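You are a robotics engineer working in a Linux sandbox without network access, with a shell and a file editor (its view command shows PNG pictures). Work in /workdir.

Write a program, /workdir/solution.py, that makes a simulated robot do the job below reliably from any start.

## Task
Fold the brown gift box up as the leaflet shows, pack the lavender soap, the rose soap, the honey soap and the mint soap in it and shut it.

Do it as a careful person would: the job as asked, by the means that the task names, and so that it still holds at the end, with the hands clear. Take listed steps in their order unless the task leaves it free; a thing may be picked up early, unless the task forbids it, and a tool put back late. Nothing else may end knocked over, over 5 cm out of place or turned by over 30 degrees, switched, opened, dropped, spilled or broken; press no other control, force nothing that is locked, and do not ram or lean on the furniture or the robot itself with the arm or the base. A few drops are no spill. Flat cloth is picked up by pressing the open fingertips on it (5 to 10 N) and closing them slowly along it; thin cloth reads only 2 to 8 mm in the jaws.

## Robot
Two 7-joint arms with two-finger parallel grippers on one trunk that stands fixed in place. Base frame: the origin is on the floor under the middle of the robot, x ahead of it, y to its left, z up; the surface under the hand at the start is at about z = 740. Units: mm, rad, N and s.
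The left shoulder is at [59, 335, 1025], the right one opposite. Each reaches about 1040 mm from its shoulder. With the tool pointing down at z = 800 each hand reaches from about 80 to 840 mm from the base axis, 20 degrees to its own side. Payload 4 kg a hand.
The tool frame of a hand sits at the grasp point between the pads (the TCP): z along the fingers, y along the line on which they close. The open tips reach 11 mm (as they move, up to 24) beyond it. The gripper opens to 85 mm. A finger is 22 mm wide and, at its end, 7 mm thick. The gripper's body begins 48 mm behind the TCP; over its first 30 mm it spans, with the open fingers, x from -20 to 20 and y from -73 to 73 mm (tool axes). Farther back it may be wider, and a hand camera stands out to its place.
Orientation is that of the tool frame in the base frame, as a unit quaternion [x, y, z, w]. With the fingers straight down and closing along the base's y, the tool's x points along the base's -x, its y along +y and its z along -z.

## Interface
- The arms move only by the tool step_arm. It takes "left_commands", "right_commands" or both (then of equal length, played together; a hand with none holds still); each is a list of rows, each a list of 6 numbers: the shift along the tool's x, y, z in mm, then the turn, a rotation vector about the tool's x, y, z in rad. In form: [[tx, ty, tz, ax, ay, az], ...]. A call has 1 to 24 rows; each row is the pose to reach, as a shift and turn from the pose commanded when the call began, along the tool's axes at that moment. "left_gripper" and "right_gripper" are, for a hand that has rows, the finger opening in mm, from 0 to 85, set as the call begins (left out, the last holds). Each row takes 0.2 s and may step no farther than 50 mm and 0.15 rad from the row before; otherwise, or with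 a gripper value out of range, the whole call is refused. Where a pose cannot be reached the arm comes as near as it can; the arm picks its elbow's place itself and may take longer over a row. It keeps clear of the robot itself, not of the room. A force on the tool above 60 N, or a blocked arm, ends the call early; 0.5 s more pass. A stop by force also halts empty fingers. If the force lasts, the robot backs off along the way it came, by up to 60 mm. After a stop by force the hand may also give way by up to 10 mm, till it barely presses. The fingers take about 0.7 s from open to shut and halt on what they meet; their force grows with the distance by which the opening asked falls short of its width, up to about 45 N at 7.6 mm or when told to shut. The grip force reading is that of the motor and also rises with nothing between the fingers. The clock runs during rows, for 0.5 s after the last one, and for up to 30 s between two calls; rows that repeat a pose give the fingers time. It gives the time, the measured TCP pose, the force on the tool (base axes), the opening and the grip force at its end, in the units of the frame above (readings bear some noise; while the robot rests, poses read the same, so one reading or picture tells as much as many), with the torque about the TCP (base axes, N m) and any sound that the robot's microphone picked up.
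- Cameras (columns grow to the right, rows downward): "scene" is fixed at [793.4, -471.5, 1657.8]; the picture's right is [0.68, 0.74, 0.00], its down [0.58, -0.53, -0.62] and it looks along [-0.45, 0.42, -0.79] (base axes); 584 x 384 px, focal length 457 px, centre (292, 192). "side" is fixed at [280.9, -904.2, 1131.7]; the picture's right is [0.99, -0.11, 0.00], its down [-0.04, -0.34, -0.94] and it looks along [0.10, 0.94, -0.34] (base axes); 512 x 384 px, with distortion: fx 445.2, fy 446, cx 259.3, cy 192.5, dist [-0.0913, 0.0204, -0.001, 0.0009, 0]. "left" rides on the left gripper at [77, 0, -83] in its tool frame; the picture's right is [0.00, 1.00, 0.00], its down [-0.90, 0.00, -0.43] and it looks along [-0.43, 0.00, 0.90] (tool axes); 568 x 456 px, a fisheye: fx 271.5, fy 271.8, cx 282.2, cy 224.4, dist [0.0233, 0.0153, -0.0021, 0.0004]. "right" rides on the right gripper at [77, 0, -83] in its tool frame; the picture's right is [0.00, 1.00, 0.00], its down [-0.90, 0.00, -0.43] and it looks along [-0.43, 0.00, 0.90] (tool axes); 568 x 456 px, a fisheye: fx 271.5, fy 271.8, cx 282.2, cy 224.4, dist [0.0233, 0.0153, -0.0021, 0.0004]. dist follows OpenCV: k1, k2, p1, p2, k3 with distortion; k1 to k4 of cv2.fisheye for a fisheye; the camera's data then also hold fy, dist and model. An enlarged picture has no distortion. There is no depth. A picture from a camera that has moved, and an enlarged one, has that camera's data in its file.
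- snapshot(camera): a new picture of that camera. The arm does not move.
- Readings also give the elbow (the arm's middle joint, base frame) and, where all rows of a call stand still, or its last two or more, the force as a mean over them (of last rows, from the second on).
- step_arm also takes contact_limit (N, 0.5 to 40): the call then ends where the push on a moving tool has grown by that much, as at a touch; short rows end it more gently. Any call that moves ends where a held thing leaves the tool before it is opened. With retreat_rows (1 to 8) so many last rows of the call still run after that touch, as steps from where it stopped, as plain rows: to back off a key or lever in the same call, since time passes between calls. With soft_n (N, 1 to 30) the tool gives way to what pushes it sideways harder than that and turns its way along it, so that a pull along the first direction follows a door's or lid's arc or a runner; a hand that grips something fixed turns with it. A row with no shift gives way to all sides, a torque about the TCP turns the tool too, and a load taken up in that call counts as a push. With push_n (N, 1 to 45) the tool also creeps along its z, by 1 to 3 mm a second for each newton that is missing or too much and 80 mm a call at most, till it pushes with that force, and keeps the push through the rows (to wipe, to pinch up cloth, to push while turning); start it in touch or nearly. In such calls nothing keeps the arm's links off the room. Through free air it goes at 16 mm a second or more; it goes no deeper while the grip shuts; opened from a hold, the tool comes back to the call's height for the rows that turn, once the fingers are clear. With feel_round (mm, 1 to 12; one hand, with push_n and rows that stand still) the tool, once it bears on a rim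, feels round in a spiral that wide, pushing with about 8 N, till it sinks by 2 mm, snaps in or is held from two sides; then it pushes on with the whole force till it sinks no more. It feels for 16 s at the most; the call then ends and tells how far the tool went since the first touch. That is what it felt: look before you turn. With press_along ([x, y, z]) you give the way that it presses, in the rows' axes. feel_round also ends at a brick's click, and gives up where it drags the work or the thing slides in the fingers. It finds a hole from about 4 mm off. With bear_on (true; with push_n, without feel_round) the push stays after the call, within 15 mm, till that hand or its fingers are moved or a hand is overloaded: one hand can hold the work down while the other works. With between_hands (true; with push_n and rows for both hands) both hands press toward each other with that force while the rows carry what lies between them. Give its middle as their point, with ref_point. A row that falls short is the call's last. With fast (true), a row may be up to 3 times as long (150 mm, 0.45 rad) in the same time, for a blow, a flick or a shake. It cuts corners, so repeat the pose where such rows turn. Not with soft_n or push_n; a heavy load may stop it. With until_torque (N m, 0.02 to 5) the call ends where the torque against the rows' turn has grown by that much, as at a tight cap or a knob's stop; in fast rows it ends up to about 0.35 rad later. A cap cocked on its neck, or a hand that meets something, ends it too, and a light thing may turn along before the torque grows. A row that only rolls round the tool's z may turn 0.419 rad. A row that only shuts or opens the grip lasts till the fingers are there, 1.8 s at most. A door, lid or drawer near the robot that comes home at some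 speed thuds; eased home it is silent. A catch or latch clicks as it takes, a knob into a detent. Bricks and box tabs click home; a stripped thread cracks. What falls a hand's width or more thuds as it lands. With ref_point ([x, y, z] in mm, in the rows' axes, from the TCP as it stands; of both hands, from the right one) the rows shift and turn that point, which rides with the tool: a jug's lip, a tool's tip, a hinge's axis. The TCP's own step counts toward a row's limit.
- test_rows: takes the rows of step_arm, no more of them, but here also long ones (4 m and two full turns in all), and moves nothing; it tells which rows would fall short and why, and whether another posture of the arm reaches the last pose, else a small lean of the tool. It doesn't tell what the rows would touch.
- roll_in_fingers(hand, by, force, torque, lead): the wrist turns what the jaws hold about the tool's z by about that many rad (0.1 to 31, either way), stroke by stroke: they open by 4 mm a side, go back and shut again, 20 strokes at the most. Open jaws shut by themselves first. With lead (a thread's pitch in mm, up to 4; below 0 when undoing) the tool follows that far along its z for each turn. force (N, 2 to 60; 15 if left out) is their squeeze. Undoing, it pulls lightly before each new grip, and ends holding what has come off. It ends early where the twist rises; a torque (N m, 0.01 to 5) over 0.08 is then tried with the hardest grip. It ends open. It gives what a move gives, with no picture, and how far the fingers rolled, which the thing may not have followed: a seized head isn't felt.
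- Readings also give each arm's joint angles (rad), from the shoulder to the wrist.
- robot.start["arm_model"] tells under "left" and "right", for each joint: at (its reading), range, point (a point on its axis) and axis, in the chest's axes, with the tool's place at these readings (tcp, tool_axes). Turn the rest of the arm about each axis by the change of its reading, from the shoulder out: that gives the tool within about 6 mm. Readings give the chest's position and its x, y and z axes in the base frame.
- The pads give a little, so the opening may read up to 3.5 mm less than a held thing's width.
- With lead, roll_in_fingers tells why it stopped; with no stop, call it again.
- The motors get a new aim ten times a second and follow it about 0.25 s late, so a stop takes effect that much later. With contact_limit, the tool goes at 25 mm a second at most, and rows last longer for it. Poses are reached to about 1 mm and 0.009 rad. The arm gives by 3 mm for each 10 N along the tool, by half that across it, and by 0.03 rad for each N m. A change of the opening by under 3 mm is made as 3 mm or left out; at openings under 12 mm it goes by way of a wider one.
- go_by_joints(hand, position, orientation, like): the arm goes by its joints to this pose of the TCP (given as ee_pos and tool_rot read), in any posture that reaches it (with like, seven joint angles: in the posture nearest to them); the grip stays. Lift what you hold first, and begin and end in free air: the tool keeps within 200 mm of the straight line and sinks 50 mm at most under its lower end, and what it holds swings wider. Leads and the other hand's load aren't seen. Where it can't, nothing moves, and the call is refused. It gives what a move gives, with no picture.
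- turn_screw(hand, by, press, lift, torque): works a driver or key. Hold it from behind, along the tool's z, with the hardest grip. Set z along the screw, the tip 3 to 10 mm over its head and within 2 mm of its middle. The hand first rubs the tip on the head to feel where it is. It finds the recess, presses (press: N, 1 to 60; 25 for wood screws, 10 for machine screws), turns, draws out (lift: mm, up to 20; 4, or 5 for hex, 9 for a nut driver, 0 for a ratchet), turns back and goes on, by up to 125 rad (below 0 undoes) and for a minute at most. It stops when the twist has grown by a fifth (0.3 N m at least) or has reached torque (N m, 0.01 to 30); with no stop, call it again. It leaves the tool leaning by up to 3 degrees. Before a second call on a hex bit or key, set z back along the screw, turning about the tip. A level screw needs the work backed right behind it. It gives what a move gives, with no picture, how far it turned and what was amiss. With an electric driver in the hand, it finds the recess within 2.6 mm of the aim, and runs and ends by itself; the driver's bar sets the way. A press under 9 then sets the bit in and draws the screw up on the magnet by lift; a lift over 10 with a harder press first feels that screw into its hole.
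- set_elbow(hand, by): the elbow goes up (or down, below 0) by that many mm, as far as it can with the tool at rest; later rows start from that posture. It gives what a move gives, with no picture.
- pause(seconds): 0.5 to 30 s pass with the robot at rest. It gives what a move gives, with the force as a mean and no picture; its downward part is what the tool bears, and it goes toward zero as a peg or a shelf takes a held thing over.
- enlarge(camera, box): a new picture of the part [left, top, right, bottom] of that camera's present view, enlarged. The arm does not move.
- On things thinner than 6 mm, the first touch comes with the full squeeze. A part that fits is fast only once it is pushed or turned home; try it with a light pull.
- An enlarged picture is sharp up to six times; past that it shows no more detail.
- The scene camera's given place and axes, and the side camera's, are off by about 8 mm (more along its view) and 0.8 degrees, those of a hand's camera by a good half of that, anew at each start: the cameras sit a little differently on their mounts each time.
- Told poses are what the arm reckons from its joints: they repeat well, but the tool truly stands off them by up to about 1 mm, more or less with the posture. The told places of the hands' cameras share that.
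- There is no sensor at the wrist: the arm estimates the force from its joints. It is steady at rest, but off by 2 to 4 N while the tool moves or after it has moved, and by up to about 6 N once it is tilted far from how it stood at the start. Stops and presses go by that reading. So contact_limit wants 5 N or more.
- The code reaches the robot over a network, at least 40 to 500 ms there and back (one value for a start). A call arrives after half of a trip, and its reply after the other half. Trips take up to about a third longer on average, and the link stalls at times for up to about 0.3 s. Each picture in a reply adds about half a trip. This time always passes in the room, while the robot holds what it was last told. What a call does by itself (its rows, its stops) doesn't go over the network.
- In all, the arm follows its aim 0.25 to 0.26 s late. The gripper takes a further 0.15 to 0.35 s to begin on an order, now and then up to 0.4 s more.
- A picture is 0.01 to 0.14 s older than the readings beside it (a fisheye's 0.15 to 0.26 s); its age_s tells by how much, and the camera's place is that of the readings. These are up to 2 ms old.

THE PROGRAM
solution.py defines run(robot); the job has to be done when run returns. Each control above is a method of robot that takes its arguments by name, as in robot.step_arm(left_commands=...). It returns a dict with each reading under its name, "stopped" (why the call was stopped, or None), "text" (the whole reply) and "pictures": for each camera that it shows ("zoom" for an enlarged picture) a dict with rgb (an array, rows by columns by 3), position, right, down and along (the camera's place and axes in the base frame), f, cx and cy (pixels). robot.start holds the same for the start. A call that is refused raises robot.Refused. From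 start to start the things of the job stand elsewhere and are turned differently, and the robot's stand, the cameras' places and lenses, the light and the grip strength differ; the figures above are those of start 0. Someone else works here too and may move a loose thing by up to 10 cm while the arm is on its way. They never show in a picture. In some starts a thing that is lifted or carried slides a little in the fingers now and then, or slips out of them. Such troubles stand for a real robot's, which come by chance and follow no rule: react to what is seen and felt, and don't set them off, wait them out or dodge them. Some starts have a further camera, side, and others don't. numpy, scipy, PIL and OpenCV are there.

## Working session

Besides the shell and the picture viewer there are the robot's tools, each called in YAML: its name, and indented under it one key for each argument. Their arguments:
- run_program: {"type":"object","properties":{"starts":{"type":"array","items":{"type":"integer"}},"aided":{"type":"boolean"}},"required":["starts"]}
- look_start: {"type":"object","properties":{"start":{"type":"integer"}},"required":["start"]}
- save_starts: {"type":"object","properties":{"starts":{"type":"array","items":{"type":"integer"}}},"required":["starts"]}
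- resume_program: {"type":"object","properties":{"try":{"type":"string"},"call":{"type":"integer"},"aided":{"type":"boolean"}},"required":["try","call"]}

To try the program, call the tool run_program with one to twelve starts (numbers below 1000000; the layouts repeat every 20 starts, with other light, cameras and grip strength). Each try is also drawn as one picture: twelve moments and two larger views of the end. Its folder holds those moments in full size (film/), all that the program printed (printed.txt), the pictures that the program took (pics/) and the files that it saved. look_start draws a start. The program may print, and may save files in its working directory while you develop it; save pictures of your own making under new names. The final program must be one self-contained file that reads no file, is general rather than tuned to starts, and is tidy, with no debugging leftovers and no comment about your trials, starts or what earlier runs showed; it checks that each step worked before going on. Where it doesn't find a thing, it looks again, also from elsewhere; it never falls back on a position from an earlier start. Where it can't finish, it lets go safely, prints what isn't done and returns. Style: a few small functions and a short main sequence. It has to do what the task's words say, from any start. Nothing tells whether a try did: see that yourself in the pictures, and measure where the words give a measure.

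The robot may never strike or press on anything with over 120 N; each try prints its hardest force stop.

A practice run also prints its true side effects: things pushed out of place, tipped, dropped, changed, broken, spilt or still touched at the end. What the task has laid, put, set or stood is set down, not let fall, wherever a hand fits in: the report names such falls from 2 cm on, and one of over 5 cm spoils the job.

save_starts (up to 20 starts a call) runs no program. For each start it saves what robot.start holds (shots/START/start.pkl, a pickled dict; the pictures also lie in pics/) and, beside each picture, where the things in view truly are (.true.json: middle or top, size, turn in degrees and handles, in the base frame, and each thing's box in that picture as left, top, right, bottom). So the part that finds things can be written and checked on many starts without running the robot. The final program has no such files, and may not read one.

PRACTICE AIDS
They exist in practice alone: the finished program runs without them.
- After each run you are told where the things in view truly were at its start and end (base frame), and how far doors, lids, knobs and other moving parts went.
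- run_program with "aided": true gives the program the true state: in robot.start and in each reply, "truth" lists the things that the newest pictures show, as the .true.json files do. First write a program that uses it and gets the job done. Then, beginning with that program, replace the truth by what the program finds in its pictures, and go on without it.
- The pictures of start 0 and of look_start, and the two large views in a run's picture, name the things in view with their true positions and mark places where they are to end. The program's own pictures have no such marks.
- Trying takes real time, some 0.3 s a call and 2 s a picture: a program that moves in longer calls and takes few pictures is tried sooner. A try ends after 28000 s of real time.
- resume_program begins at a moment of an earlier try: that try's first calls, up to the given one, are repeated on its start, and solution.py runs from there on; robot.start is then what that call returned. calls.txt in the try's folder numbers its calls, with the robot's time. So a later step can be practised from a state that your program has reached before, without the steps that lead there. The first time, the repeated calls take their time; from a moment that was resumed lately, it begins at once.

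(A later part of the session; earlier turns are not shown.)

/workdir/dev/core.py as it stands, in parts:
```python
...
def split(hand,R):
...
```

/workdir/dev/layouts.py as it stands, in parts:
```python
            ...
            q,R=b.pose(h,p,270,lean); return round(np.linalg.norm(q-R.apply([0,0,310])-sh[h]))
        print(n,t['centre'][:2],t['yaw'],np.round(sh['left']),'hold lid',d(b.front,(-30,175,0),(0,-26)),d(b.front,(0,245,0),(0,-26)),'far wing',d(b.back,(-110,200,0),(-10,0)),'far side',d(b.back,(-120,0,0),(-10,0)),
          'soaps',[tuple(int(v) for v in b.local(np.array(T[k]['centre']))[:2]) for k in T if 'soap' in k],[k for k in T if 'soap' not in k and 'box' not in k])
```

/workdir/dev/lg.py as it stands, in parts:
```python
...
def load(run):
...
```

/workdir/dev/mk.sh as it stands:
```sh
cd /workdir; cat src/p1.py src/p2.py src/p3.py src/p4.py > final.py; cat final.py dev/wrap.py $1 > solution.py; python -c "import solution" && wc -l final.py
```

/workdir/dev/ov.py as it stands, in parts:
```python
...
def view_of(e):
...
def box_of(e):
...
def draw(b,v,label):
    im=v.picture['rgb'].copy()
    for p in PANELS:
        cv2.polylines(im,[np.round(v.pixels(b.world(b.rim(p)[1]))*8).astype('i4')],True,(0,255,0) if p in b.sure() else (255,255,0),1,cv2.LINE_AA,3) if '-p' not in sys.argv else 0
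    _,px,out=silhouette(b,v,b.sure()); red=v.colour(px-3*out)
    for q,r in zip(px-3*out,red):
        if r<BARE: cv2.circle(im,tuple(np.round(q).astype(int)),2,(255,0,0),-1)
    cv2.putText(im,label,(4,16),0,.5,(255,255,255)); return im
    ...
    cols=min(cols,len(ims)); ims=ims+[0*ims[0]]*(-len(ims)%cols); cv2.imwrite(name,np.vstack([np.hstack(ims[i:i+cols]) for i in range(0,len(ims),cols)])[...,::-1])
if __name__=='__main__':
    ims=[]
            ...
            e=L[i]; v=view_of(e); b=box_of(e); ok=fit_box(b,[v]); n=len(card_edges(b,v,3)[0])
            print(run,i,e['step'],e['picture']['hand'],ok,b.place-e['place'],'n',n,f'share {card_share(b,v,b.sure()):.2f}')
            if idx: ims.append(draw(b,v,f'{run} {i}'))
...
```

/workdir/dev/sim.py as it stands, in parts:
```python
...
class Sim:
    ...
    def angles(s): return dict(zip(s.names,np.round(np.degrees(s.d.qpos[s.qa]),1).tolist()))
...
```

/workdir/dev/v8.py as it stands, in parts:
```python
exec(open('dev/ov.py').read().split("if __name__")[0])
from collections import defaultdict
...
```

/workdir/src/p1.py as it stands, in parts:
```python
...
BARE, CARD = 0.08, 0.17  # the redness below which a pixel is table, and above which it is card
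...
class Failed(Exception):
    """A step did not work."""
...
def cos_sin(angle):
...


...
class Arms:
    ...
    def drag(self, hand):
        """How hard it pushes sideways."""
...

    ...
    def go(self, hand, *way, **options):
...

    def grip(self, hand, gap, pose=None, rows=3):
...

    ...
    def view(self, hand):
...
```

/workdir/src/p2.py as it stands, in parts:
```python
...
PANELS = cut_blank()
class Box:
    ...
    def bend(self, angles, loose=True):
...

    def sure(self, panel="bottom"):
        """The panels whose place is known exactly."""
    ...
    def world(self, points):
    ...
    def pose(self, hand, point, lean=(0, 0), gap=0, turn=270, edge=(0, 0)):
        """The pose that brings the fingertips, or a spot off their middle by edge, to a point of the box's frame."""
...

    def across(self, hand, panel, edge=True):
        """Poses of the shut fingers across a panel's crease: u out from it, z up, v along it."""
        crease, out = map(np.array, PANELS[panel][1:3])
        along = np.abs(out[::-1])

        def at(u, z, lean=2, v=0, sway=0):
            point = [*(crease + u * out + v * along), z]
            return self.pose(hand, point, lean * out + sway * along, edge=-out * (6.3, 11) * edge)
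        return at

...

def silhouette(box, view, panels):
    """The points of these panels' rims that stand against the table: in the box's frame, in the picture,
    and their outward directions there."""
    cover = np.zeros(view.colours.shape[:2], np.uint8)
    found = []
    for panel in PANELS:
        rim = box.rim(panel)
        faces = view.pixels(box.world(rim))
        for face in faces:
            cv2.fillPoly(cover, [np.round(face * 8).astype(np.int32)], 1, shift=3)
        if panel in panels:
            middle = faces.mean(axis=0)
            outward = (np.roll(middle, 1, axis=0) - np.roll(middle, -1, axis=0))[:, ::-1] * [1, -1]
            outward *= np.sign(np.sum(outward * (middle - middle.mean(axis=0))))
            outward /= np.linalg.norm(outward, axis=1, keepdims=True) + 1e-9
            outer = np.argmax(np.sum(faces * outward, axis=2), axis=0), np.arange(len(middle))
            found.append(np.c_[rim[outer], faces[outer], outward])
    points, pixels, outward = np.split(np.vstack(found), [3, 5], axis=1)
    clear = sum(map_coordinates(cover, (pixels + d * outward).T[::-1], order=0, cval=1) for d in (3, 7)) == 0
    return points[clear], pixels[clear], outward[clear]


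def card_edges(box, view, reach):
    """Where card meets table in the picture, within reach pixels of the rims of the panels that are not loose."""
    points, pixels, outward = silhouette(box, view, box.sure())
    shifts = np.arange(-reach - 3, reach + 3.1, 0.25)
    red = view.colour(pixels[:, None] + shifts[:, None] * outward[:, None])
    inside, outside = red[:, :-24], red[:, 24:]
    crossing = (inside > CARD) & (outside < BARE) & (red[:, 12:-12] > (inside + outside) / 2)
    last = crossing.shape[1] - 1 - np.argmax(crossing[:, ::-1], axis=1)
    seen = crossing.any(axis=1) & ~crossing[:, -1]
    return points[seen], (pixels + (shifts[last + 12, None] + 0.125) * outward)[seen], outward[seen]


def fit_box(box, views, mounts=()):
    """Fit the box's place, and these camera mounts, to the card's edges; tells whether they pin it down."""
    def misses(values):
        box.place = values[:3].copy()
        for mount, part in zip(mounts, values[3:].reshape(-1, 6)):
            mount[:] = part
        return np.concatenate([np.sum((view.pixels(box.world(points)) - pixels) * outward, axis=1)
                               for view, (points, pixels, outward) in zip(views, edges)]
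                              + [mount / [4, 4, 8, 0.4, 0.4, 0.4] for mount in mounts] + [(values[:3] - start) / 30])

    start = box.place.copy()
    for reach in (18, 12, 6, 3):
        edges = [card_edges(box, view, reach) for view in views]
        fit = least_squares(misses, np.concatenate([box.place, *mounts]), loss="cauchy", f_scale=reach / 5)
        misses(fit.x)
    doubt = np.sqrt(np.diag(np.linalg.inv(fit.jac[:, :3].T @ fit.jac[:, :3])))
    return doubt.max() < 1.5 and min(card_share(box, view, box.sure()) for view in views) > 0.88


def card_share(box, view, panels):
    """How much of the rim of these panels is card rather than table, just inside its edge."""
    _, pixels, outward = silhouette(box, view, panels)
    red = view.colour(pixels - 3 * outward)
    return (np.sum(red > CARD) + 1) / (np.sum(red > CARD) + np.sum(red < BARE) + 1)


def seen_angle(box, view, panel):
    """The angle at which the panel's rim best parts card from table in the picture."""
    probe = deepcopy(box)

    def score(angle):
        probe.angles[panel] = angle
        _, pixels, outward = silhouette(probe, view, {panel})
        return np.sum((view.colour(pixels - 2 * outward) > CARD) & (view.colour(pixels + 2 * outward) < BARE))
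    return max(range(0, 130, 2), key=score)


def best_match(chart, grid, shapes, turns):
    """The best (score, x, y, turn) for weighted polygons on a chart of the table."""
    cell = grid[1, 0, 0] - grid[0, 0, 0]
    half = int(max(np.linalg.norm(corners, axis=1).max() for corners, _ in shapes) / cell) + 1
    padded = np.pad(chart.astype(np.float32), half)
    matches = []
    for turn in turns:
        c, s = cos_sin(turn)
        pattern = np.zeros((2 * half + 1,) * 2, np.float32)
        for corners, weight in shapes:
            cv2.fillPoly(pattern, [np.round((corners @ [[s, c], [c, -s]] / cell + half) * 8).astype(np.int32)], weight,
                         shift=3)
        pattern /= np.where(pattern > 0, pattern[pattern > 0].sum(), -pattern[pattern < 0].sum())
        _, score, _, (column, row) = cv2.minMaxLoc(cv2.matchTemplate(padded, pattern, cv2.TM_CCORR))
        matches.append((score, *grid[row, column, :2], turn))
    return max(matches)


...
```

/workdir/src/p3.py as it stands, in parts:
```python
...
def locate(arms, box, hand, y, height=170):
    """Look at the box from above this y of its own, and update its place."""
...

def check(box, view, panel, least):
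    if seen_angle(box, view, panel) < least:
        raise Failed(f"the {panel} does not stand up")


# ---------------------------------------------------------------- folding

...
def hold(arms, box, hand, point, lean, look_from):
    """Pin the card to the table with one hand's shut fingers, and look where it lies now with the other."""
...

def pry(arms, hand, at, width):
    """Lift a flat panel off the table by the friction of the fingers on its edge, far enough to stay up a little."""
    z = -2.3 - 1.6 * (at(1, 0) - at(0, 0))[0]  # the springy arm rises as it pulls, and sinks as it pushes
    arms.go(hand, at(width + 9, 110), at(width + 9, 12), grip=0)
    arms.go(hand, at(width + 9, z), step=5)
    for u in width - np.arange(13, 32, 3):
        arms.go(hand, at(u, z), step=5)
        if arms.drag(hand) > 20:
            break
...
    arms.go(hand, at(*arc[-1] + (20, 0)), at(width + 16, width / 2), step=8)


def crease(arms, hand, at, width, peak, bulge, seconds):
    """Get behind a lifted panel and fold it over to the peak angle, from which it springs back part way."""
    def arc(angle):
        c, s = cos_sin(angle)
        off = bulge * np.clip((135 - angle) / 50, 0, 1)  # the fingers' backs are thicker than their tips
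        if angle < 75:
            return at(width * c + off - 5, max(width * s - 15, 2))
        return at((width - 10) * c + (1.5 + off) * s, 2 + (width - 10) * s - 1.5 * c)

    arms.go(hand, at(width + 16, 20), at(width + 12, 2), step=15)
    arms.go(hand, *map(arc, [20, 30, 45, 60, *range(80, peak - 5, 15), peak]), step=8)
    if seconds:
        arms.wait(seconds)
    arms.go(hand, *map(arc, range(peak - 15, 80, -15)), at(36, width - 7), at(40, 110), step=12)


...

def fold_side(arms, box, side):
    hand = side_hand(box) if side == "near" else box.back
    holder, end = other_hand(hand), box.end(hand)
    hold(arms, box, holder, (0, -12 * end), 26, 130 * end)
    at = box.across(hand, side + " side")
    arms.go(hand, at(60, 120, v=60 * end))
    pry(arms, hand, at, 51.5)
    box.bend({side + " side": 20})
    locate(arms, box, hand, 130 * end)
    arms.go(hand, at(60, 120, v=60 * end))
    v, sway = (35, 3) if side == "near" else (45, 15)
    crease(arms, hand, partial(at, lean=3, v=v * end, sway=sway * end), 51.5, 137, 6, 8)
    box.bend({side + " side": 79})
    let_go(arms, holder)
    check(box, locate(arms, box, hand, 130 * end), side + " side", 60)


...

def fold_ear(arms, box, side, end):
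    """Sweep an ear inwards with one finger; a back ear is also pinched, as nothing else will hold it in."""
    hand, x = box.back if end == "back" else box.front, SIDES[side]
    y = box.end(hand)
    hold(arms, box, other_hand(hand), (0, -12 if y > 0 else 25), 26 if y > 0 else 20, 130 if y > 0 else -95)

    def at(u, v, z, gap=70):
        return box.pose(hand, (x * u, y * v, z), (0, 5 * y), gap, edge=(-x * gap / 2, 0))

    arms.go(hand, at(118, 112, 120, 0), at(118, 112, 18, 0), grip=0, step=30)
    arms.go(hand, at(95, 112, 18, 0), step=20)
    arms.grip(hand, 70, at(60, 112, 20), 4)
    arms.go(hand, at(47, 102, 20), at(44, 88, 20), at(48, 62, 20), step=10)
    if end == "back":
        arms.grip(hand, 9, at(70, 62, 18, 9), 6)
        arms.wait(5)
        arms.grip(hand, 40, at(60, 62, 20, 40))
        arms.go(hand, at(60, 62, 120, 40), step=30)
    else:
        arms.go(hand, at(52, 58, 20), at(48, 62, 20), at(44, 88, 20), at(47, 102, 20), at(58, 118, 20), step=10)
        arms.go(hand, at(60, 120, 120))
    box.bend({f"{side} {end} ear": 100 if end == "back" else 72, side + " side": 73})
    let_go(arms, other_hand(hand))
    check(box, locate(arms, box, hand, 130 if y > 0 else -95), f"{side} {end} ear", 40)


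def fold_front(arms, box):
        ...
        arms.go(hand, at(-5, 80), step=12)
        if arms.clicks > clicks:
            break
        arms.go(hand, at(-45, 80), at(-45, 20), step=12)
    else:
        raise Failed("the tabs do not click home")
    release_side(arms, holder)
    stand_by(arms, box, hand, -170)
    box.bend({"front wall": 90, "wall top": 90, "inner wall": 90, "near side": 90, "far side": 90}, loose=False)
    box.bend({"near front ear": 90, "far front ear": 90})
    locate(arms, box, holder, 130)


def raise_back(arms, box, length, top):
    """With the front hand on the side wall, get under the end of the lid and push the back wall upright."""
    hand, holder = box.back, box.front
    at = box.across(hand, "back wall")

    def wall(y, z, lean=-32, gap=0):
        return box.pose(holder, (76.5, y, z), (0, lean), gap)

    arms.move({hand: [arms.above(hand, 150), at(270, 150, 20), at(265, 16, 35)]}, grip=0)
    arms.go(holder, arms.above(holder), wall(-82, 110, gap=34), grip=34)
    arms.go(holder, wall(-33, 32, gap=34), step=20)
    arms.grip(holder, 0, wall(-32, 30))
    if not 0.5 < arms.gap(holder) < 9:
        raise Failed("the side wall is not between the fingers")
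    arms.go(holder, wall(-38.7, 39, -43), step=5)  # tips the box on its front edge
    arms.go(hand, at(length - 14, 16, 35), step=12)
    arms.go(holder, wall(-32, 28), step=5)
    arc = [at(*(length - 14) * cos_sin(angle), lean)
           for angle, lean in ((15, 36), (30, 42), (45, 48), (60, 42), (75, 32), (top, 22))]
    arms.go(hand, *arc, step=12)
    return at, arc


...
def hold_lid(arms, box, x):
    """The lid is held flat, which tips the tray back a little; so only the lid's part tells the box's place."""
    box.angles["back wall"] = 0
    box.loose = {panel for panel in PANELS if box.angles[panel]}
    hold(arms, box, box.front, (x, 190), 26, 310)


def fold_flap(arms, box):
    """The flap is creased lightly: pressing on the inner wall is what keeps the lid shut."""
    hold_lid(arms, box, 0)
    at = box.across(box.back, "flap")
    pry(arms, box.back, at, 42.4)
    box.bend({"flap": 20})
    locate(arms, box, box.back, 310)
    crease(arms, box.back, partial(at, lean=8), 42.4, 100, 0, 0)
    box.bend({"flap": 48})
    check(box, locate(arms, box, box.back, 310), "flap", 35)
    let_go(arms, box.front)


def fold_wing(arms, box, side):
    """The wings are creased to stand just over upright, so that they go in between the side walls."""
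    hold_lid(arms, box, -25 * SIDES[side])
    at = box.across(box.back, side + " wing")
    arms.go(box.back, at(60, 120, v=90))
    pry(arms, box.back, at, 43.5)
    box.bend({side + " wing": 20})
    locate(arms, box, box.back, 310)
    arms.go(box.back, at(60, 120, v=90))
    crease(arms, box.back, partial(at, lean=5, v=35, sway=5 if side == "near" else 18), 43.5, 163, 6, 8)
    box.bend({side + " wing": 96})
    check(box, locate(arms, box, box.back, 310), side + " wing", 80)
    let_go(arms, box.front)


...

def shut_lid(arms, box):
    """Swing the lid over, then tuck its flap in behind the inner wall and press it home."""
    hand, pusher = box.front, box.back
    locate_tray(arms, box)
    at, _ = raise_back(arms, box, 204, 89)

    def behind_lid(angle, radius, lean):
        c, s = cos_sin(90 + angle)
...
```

View /workdir/pics/t.png

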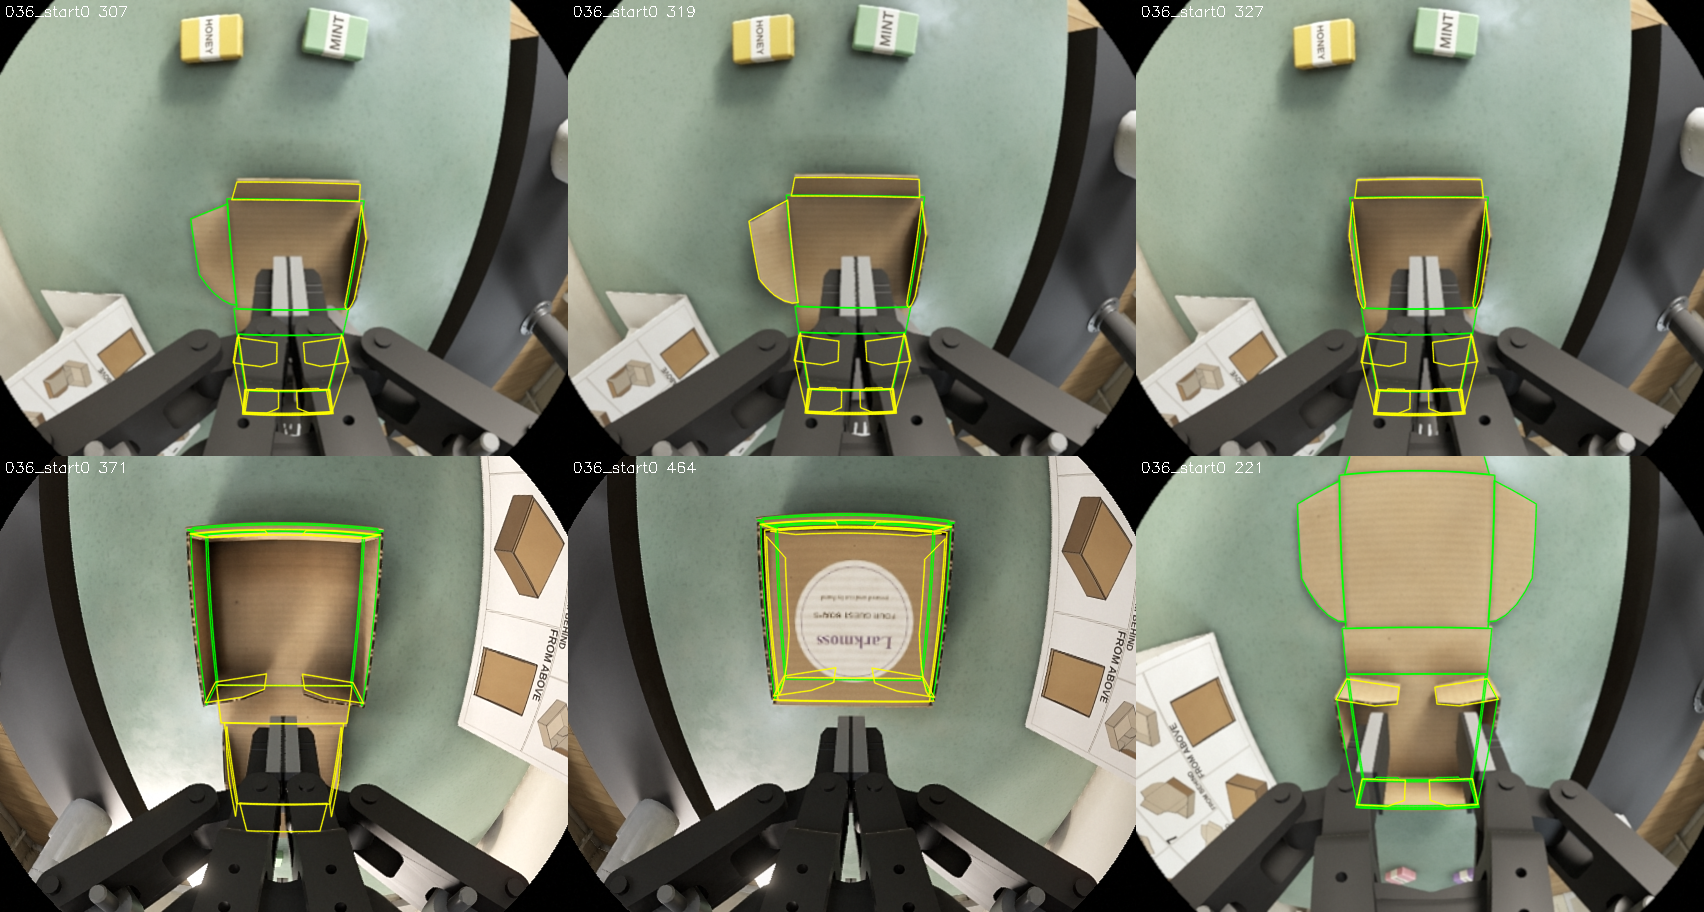

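```bash
cd /workdir; python - <<'E'
def edit(f,*pairs):
    s=open(f).read()
    for a,b in pairs:
        assert s.count(a)==1,(f,a,s.count(a)); s=s.replace(a,b)
    open(f,'w').write(s)
def between(f,a,b):
    s=open(f).read(); return s[s.index(a):s.index(b)]
P2='src/p2.py'; P3='src/p3.py'
PB=P2 if 'def across' in open(P2).read() else 'src/p1.py'
edit(P2,(between(P2,'def silhouette','    points, pixels, outward = np.split'),'''def covered(box, view):
    """The pixels that the box takes up."""
    cover = np.zeros(view.colours.shape[:2], np.uint8)
    for panel in PANELS:
        for face in view.pixels(box.world(box.rim(panel))):
            cv2.fillPoly(cover, [np.round(face * 8).astype(np.int32)], 1, shift=3)
    return cover


def silhouette(box, view):
    """The points of the sure panels' rims that stand against the table: in the box's frame, in the picture,
    and their outward directions there."""
    found = []
    for panel in sorted(box.sure()):
        rim = box.rim(panel)
        faces = view.pixels(box.world(rim))
        middle = faces.mean(axis=0)
        outward = (np.roll(middle, 1, axis=0) - np.roll(middle, -1, axis=0))[:, ::-1] * [1, -1]
        outward *= np.sign(np.sum(outward * (middle - middle.mean(axis=0))))
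        outward /= np.linalg.norm(outward, axis=1, keepdims=True) + 1e-9
        outer = np.argmax(np.sum(faces * outward, axis=2), axis=0), np.arange(len(middle))
        found.append(np.c_[rim[outer], faces[outer], outward])
    cover = covered(box, view)
'''),("silhouette(box, view, box.sure())","silhouette(box, view)"),("card_share(box, view, box.sure())","card_share(box, view)"),
('''def card_share(box, view, panels):
    """How much of the rim of these panels is card rather than table, just inside its edge."""
    _, pixels, outward = silhouette(box, view, panels)''','''def card_share(box, view):
    """How much of the box's outline is card rather than table, just inside its edge."""
    _, pixels, outward = silhouette(box, view)'''),
(between(P2,'def seen_angle','def best_match'),'''def check(box, view, panel, short):
    """Raise Failed unless the table shows where the panel would be if it stood at this lesser angle."""
    probe = deepcopy(box)
    probe.angles[panel] = short
    red = view.colours[covered(probe, view) > cv2.dilate(covered(box, view), np.ones((7, 7), np.uint8)), 0]
    if np.sum(red > CARD) >= np.sum(red < BARE):
        raise Failed(f"the {panel} is not folded far enough")


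'''))
edit(PB,('''        def at(u, z, lean=2, v=0, sway=0):
            point = [*(crease + u * out + v * along), z]
            return self.pose(hand, point, lean * out + sway * along, edge=-out * (6.3, 11) * edge)
''','''        def at(u, z, lean=2, v=0, sway=0, gap=0):
            point = [*(crease + u * out + v * along), z]
            face = gap / 2 if gap else np.multiply((-6.3, -11), edge)  # the outer finger's pad, or the shut fingers' flank
            return self.pose(hand, point, lean * out + sway * along, gap, edge=out * face)
'''),('Poses of the shut fingers across','Poses of the fingers across'))
edit(P3,(between(P3,'def check(','# ---------------------------------------------------------------- folding'),''),
(between(P3,'def pry(','def crease('),'''def pry(arms, hand, at, width, gap):
    """Lift a flat panel off the table by the friction of a finger on its edge, far enough to stay up a little."""
    at = partial(at, lean=8 if gap else 2, gap=gap)
    z = -2.3 - 1.4 * (at(1, 0) - at(0, 0))[0]  # the springy arm rises as it pulls, and sinks as it pushes
    arms.go(hand, at(width + 9, 110), at(width + 9, 12), grip=gap)
    arms.go(hand, at(width + 9, z), step=5)
    for u in width - np.arange(13, 32, 3):
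        arms.go(hand, at(u, z), step=5)
        if arms.drag(hand) > 18:
            break
    arc = [(u, z) + (cos_sin(angle) - (1, 0)) * (width - 13, width - 6) for angle in range(10, 61, 10)]
    arms.go(hand, *[at(*point) for point in arc], step=9)
    arms.go(hand, at(*arc[-1] + (20, 0)), at(width + 16, width / 2), at(width + 16, width + 20), step=10)
    arms.grip(hand, 0, at(width + 16, 110), 1)


'''),
("pry(arms, hand, at, 51.5)","pry(arms, hand, at, 51.5, 40)"),("pry(arms, box.back, at, 42.4)","pry(arms, box.back, at, 43, 0)"),("pry(arms, box.back, at, 43.5)","pry(arms, box.back, at, 43.5, 40)"),
('side + " side", 60)','side + " side", 55)'),('f"{side} {end} ear", 40)','f"{side} {end} ear", 15)'),
('''    box.loose = {panel for panel in PANELS if box.angles[panel]}
    hold(arms, box, box.front, (x, 190), 26, 310)''','''    box.bend({"front wall": 90, "near side": 90, "far side": 90})
    hold(arms, box, box.front, (x, 190), 26, 270)'''),
('''    locate(arms, box, box.back, 310)
    crease(arms, box.back, partial(at, lean=8), 42.4, 100, 0, 0)
    box.bend({"flap": 48})
    check(box, locate(arms, box, box.back, 310), "flap", 35)
''','''    locate(arms, box, box.back, 270)
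    arms.go(box.back, at(60, 120))
    crease(arms, box.back, partial(at, lean=8), 42.4, 100, 0, 0)
    box.bend({"flap": 48})
    check(box, locate(arms, box, box.back, 270), "flap", 20)
    box.bend({"flap": 48}, loose=False)
'''),
('''    locate(arms, box, box.back, 310)
    arms.go(box.back, at(60, 120, v=90))''','''    locate(arms, box, box.back, 270)
    arms.go(box.back, at(60, 120, v=90))'''),
('''    check(box, locate(arms, box, box.back, 310), side + " wing", 80)
''','''    check(box, locate(arms, box, box.back, 270), side + " wing", 72)
    box.bend({side + " wing": 96}, loose=False)
'''))
E
sed -i 's/silhouette(b,v,b.sure())/silhouette(b,v)/; s/card_share(b,v,b.sure())/card_share(b,v)/' dev/ov.py
cat > dev/v10.py <<'E'
exec(open('dev/ov.py').read().split("if __name__")[0])
def share(box,view,panel,short):
    probe=deepcopy(box); probe.angles[panel]=short
    red=view.colours[covered(probe,view)>cv2.dilate(covered(box,view),np.ones((7,7),np.uint8)),0]
    return f'{np.sum(red>CARD)}/{np.sum(red<BARE)}/{len(red)}'
T={'near side':(79,55),'far side':(79,55),'far back ear':(100,15),'near back ear':(100,15),'far front ear':(72,15),'near front ear':(72,15),'flap':(48,20),'near wing':(96,72),'far wing':(96,72)}
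for run in sys.argv[1:]:
    L=load(run); print(run)
    for i,e in enumerate(L):
        if 'picture' not in e or e['step'] not in('fold_side','fold_ear','fold_flap','fold_wing','shut_lid'): continue
        b=box_of(e); v=view_of(e); fit_box(b,[v]); m=b.front=='right'; out=[]
        for p,(a,s) in T.items():
            if p.split()[-1] not in e['step']: continue
            k=p.replace('near ','L' if m else 'R').replace('far ','R' if m else 'L').replace('side','s').replace('back ear','be').replace('front ear','fe').replace('wing','w')
            if 'ear' in e['step'] and ('back' in p)!=(e['picture']['hand']==b.back): continue
            c=deepcopy(b); c.angles[p]=a; out.append(f"{k}={e['q'].get(k)}:{share(c,v,p,s)}")
        if e['step']=='shut_lid': out=[share(b,v,p,s) for p,s in(('lid',70),('back wall',70),('near wing',30),('far wing',30))]
        print('  ',i,*out,end=';')
    print()
E
python dev/v10.py 036_start0 036_start13
```

```text
036_start0
   38 Rs=0:1077/37/1795 Ls=0:1249/0/1828;   53 Rs=26:1869/0/2084 Ls=0:1125/71/1547;   63 Rs=78:0/1454/1667 Ls=0:1710/0/1946;   84 Rs=78:0/1358/1789 Ls=0:1528/0/1820;   97 Rs=78:0/1445/1650 Ls=5:1795/0/2025;   107 Rs=78:0/1576/1764 Ls=78:0/1615/1857;   115 Lbe=0:488/0/488 Rbe=0:512/0/512;   128 Lbe=99:0/721/721 Rbe=0:517/0/517;   136 Lbe=99:0/720/720 Rbe=0:513/0/513;   149 Lbe=99:0/718/718 Rbe=102:0/746/746;   157 Lfe=0:839/0/839 Rfe=0:806/0/806;   168 Lfe=69:0/831/831 Rfe=0:815/0/815;   176 Lfe=69:0/839/839 Rfe=0:802/0/802;   187 Lfe=69:0/828/828 Rfe=68:0/822/822;   250 flap=1:1517/29/1583;   258 flap=26:1133/252/1573;   264 flap=48:0/1569/1569;   274 Rw=0:896/79/1004 Lw=0:950/67/1040;   289 Rw=23:1065/24/1103 Lw=0:839/84/944;   297 Rw=96:0/1006/1006 Lw=0:942/64/1029;   307 Rw=96:0/921/921 Lw=0:1004/62/1090;   319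 Rw=96:0/986/986 Lw=27:1050/9/1072;   327 Rw=96:0/1026/1026 Lw=97:0/1041/1041;   330 Rw=96:0/831/840 Lw=97:0/677/677;   333 Rw=96:0/540/540 Lw=97:0/653/653;   342 Rw=96:0/1001/1001 Lw=97:0/1014/1014;   357 Rw=96:0/1007/1007 Lw=97:0/1037/1037;   365 Rw=96:0/1004/1004 Lw=98:0/1034/1034;   435 1059/4330/11611 1148/4546/23646 490/0/1338 7/26/1326;   464 0/2156/2156 4/2996/3198 0/2570/2570 0/2398/2398;
036_start13
   53 Ls=0:1256/0/1736 Rs=0:1109/13/1669;   67 Ls=0:1747/0/1959 Rs=0:1141/33/1482;   77 Ls=0:1440/0/1644 Rs=0:1533/0/1738;   86 Ls=0:1547/0/1747 Rs=0:1468/0/1678;   99 Ls=25:1667/0/1881 Rs=0:1318/9/1591;   109 Ls=78:0/1473/1651 Rs=0:1516/0/1726;   145 Ls=78:0/1260/1743 Rs=0:1384/0/1678;   157 Ls=78:0/1149/1623 Rs=26:1603/0/1813;   167 Ls=78:0/1098/1735 Rs=79:0/1483/1697;   175 Rbe=0:449/0/449 Lbe=0:409/0/413;   188 Rbe=102:0/680/680 Lbe=0:398/0/424;   196 Rbe=102:0/688/688 Lbe=0:375/0/418;   209 Rbe=102:0/679/679 Lbe=101:0/635/635;   217 Rfe=0:724/0/724 Lfe=0:682/0/682;   228 Rfe=69:0/721/721 Lfe=0:720/0/720;   236 Rfe=69:0/752/752 Lfe=0:706/0/706;   247 Rfe=69:0/727/727 Lfe=71:0/719/719;   310 flap=1:1485/15/1529;   318 flap=26:1196/208/1523;   324 flap=48:0/1526/1526;   334 Lw=0:878/44/954 Rw=0:854/62/937;   348 Lw=23:1006/15/1040 Rw=0:768/81/871;   356 Lw=95:0/962/962 Rw=0:854/67/942;   366 Lw=95:0/885/885 Rw=0:896/60/974;   378 Lw=95:0/933/933 Rw=27:958/15/985;   386 Lw=95:0/979/979 Rw=97:0/937/937;   456 2111/3661/10474 7268/4064/22384 305/0/1269 201/5/1280;   485 0/1757/1757 0/2712/2768 0/2357/2357 0/2272/2272;
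```

```bash
cd /workdir && cat dev/mk.sh && wc -l src/*.py && cat src/p1.py
```

```text
cd /workdir; cat src/p1.py src/p2.py src/p3.py src/p4.py > final.py; cat final.py dev/wrap.py $1 > solution.py; python -c "import solution" && wc -l final.py
  156 src/p1.py
  284 src/p2.py
  480 src/p3.py
   38 src/p4.py
  958 total
"""Fold the flat gift box, pack the four soaps in it and shut it.

Lengths are in mm and angles in degrees. The box's own frame has its origin on the table under the
middle of the bottom panel, x towards the robot, y towards the lid and z up.
"""
import re
from copy import deepcopy
from functools import partial

import cv2
import numpy as np
from scipy.ndimage import distance_transform_edt, map_coordinates
from scipy.optimize import least_squares
from scipy.spatial import KDTree
from scipy.spatial.transform import Rotation

TABLE = 740.0
UP = np.array([0.0, 0.0, 1.0])
SPIN = {"left": 1, "right": -1}  # the side of each hand, and the way that its wrist unwinds
LAST_TURN = 283  # the wrist's stop lies just beyond this
SIDES = {"near": 1, "far": -1}  # the sign of x at the two sides of the box
BARE, CARD = 0.08, 0.17  # the redness below which a pixel is table, and above which it is card
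SOAP_SEEN = 0.14  # the least score of a true match
SOAPS = {  # redness, blueness and brightness relative to the table, and how much they vary
    "lavender": ((0.27, 0.36, 0.0), (0.1, 0.1, 0.3)),
    "rose": ((0.36, 0.13, 0.15), (0.09, 0.08, 0.3)),
    "honey": ((0.22, -0.5, 0.27), (0.09, 0.13, 0.3)),
    "mint": ((-0.03, -0.09, 0.27), (0.05, 0.04, 0.2))}
SLOTS = ((28.5, -30), (28.5, 33), (-28.5, -30), (-28.5, 33))  # where they go in the box


class Failed(Exception):
    """A step did not work."""


# ---------------------------------------------------------------- the arms

def cos_sin(angle):
    return np.array([np.cos(np.radians(angle)), np.sin(np.radians(angle))])


def other_hand(hand):
    return "right" if hand == "left" else "left"


def tip_reach(gap):
    """How far the fingertips reach beyond the TCP at this opening."""
    return np.sqrt(57.5 ** 2 - (gap / 2 - 5.5) ** 2) - 33


def rotation(hand, pose):
    """The tool's rotation at a pose [x, y, z, turn, tilt about x, tilt about y] of the base frame.

    Untilted, the fingers point down; the camera faces the robot at turn 0 and its own side at 270.
    """
    tilt = Rotation.from_rotvec([*pose[4:], 0], degrees=True)
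    return tilt * Rotation.from_euler("z", SPIN[hand] * pose[3], degrees=True) * Rotation.from_quat([0, 1, 0, 0])


def upright(x, y, height, turn=270):
    return np.array([x, y, TABLE + height, turn, 0, 0])


class Arms:
    """Moves the two hands from pose to pose."""

    def __init__(self, robot):
        self.robot = robot
        self.reading = robot.start
        self.aim = {hand: self.pose(hand) for hand in SPIN}
        self.clicks = 0
        self.mount = {hand: np.zeros(6) for hand in SPIN}  # how far each camera is off its told place

    def pose(self, hand):
        """The measured pose; the last joint tells how far the wrist is wound up."""
        tool = Rotation.from_quat(self.reading[hand + "_tool_rot"])
        tilt = Rotation.align_vectors(tool.apply(UP), -UP)[0]
        x, y, _ = (tilt.inv() * tool).apply([-1, 0, 0])
        turn = SPIN[hand] * np.degrees(np.arctan2(y, x))
        turn += 360 * round((150 - np.degrees(self.reading[hand + "_joint angles"][6]) - turn) / 360)
        return np.r_[self.reading[hand + "_ee_pos"], turn, tilt.as_rotvec(degrees=True)[:2]]

    def push(self, hand):
        """How hard the hand bears down."""
        return self.reading[hand + "_ft_force"][2]

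    def drag(self, hand):
        """How hard it pushes sideways."""
        return np.linalg.norm(self.reading[hand + "_ft_force"][:2])

    def gap(self, hand):
        return self.reading[hand + "_finger_gap"]

    def rows(self, hand, way, step):
        """Cut a way into poses that lie a step apart at the most."""
        poses = []
        for start, end in zip([self.aim[hand], *way], way):
            change = end - start
            steps = max(np.linalg.norm(change[:3]) / step, np.linalg.norm(change[3:]) / 8.2, 1)
            poses += list(np.linspace(start, end, int(np.ceil(steps)) + 1)[1:])
        return poses

    def play(self, rows, options):
        """One call of step_arm; gives the reason if it was stopped."""
        for hand, poses in rows.items():
            back = rotation(hand, self.aim[hand]).inv()
            options[hand + "_commands"] = [
                np.r_[back.apply(p[:3] - self.aim[hand][:3]), (back * rotation(hand, p)).as_rotvec()].tolist()
                for p in poses]
        self.reading = self.robot.step_arm(**options)
        self.clicks += self.reading["text"].count("click")
        for hand in SPIN:
            if self.reading["stopped"] or hand + " hand out of reach" in self.reading["text"]:
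                self.aim[hand] = self.pose(hand)
            elif hand in rows:
                self.aim[hand] = rows[hand][-1]
        return self.reading["stopped"]

    def move(self, ways, step=40, grip=None, **limits):
        """Move one hand or both along their ways; raises Failed where they meet something hard."""
        rows = {hand: self.rows(hand, way, step) for hand, way in ways.items()}
        count = max(map(len, rows.values()))
        rows = {hand: poses + poses[-1:] * (count - len(poses)) for hand, poses in rows.items()}
        idle = {hand: [aim] for hand, aim in self.aim.items() if hand not in ways}
        options = {hand + "_gripper": float(grip) for hand in ways if grip is not None} | limits
        stop = self.play({hand: poses[:24] for hand, poses in rows.items()}, options)
        done = 24
        if stop and "left the tool" not in stop:
            raise Failed(stop)
        if stop:  # whatever slips off the fingers stops both arms: take both ways up again
            done = int(re.search(r"row (\d+)", stop)[1]) - 1
            if idle:
                self.move(idle, 8)
        if done < count:
            self.move({hand: poses[done:] for hand, poses in rows.items()}, step + 1, **limits)

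    def go(self, hand, *way, **options):
        self.move({hand: list(way)}, **options)

    def grip(self, hand, gap, pose=None, rows=3):
        self.go(hand, *[self.aim[hand] if pose is None else pose] * rows, grip=gap)

    def above(self, hand, height=110):
        """The hand's pose, raised to this height if it is lower."""
        pose = self.aim[hand].copy()
        pose[2] = max(pose[2], TABLE + height)
        return pose

    def wait(self, seconds):
        self.robot.pause(seconds=seconds)

    def view(self, hand):
        self.wait(0.6)  # for the arm to settle
        return View(self.robot.snapshot(camera=hand)["pictures"][hand], self.mount[hand])
```

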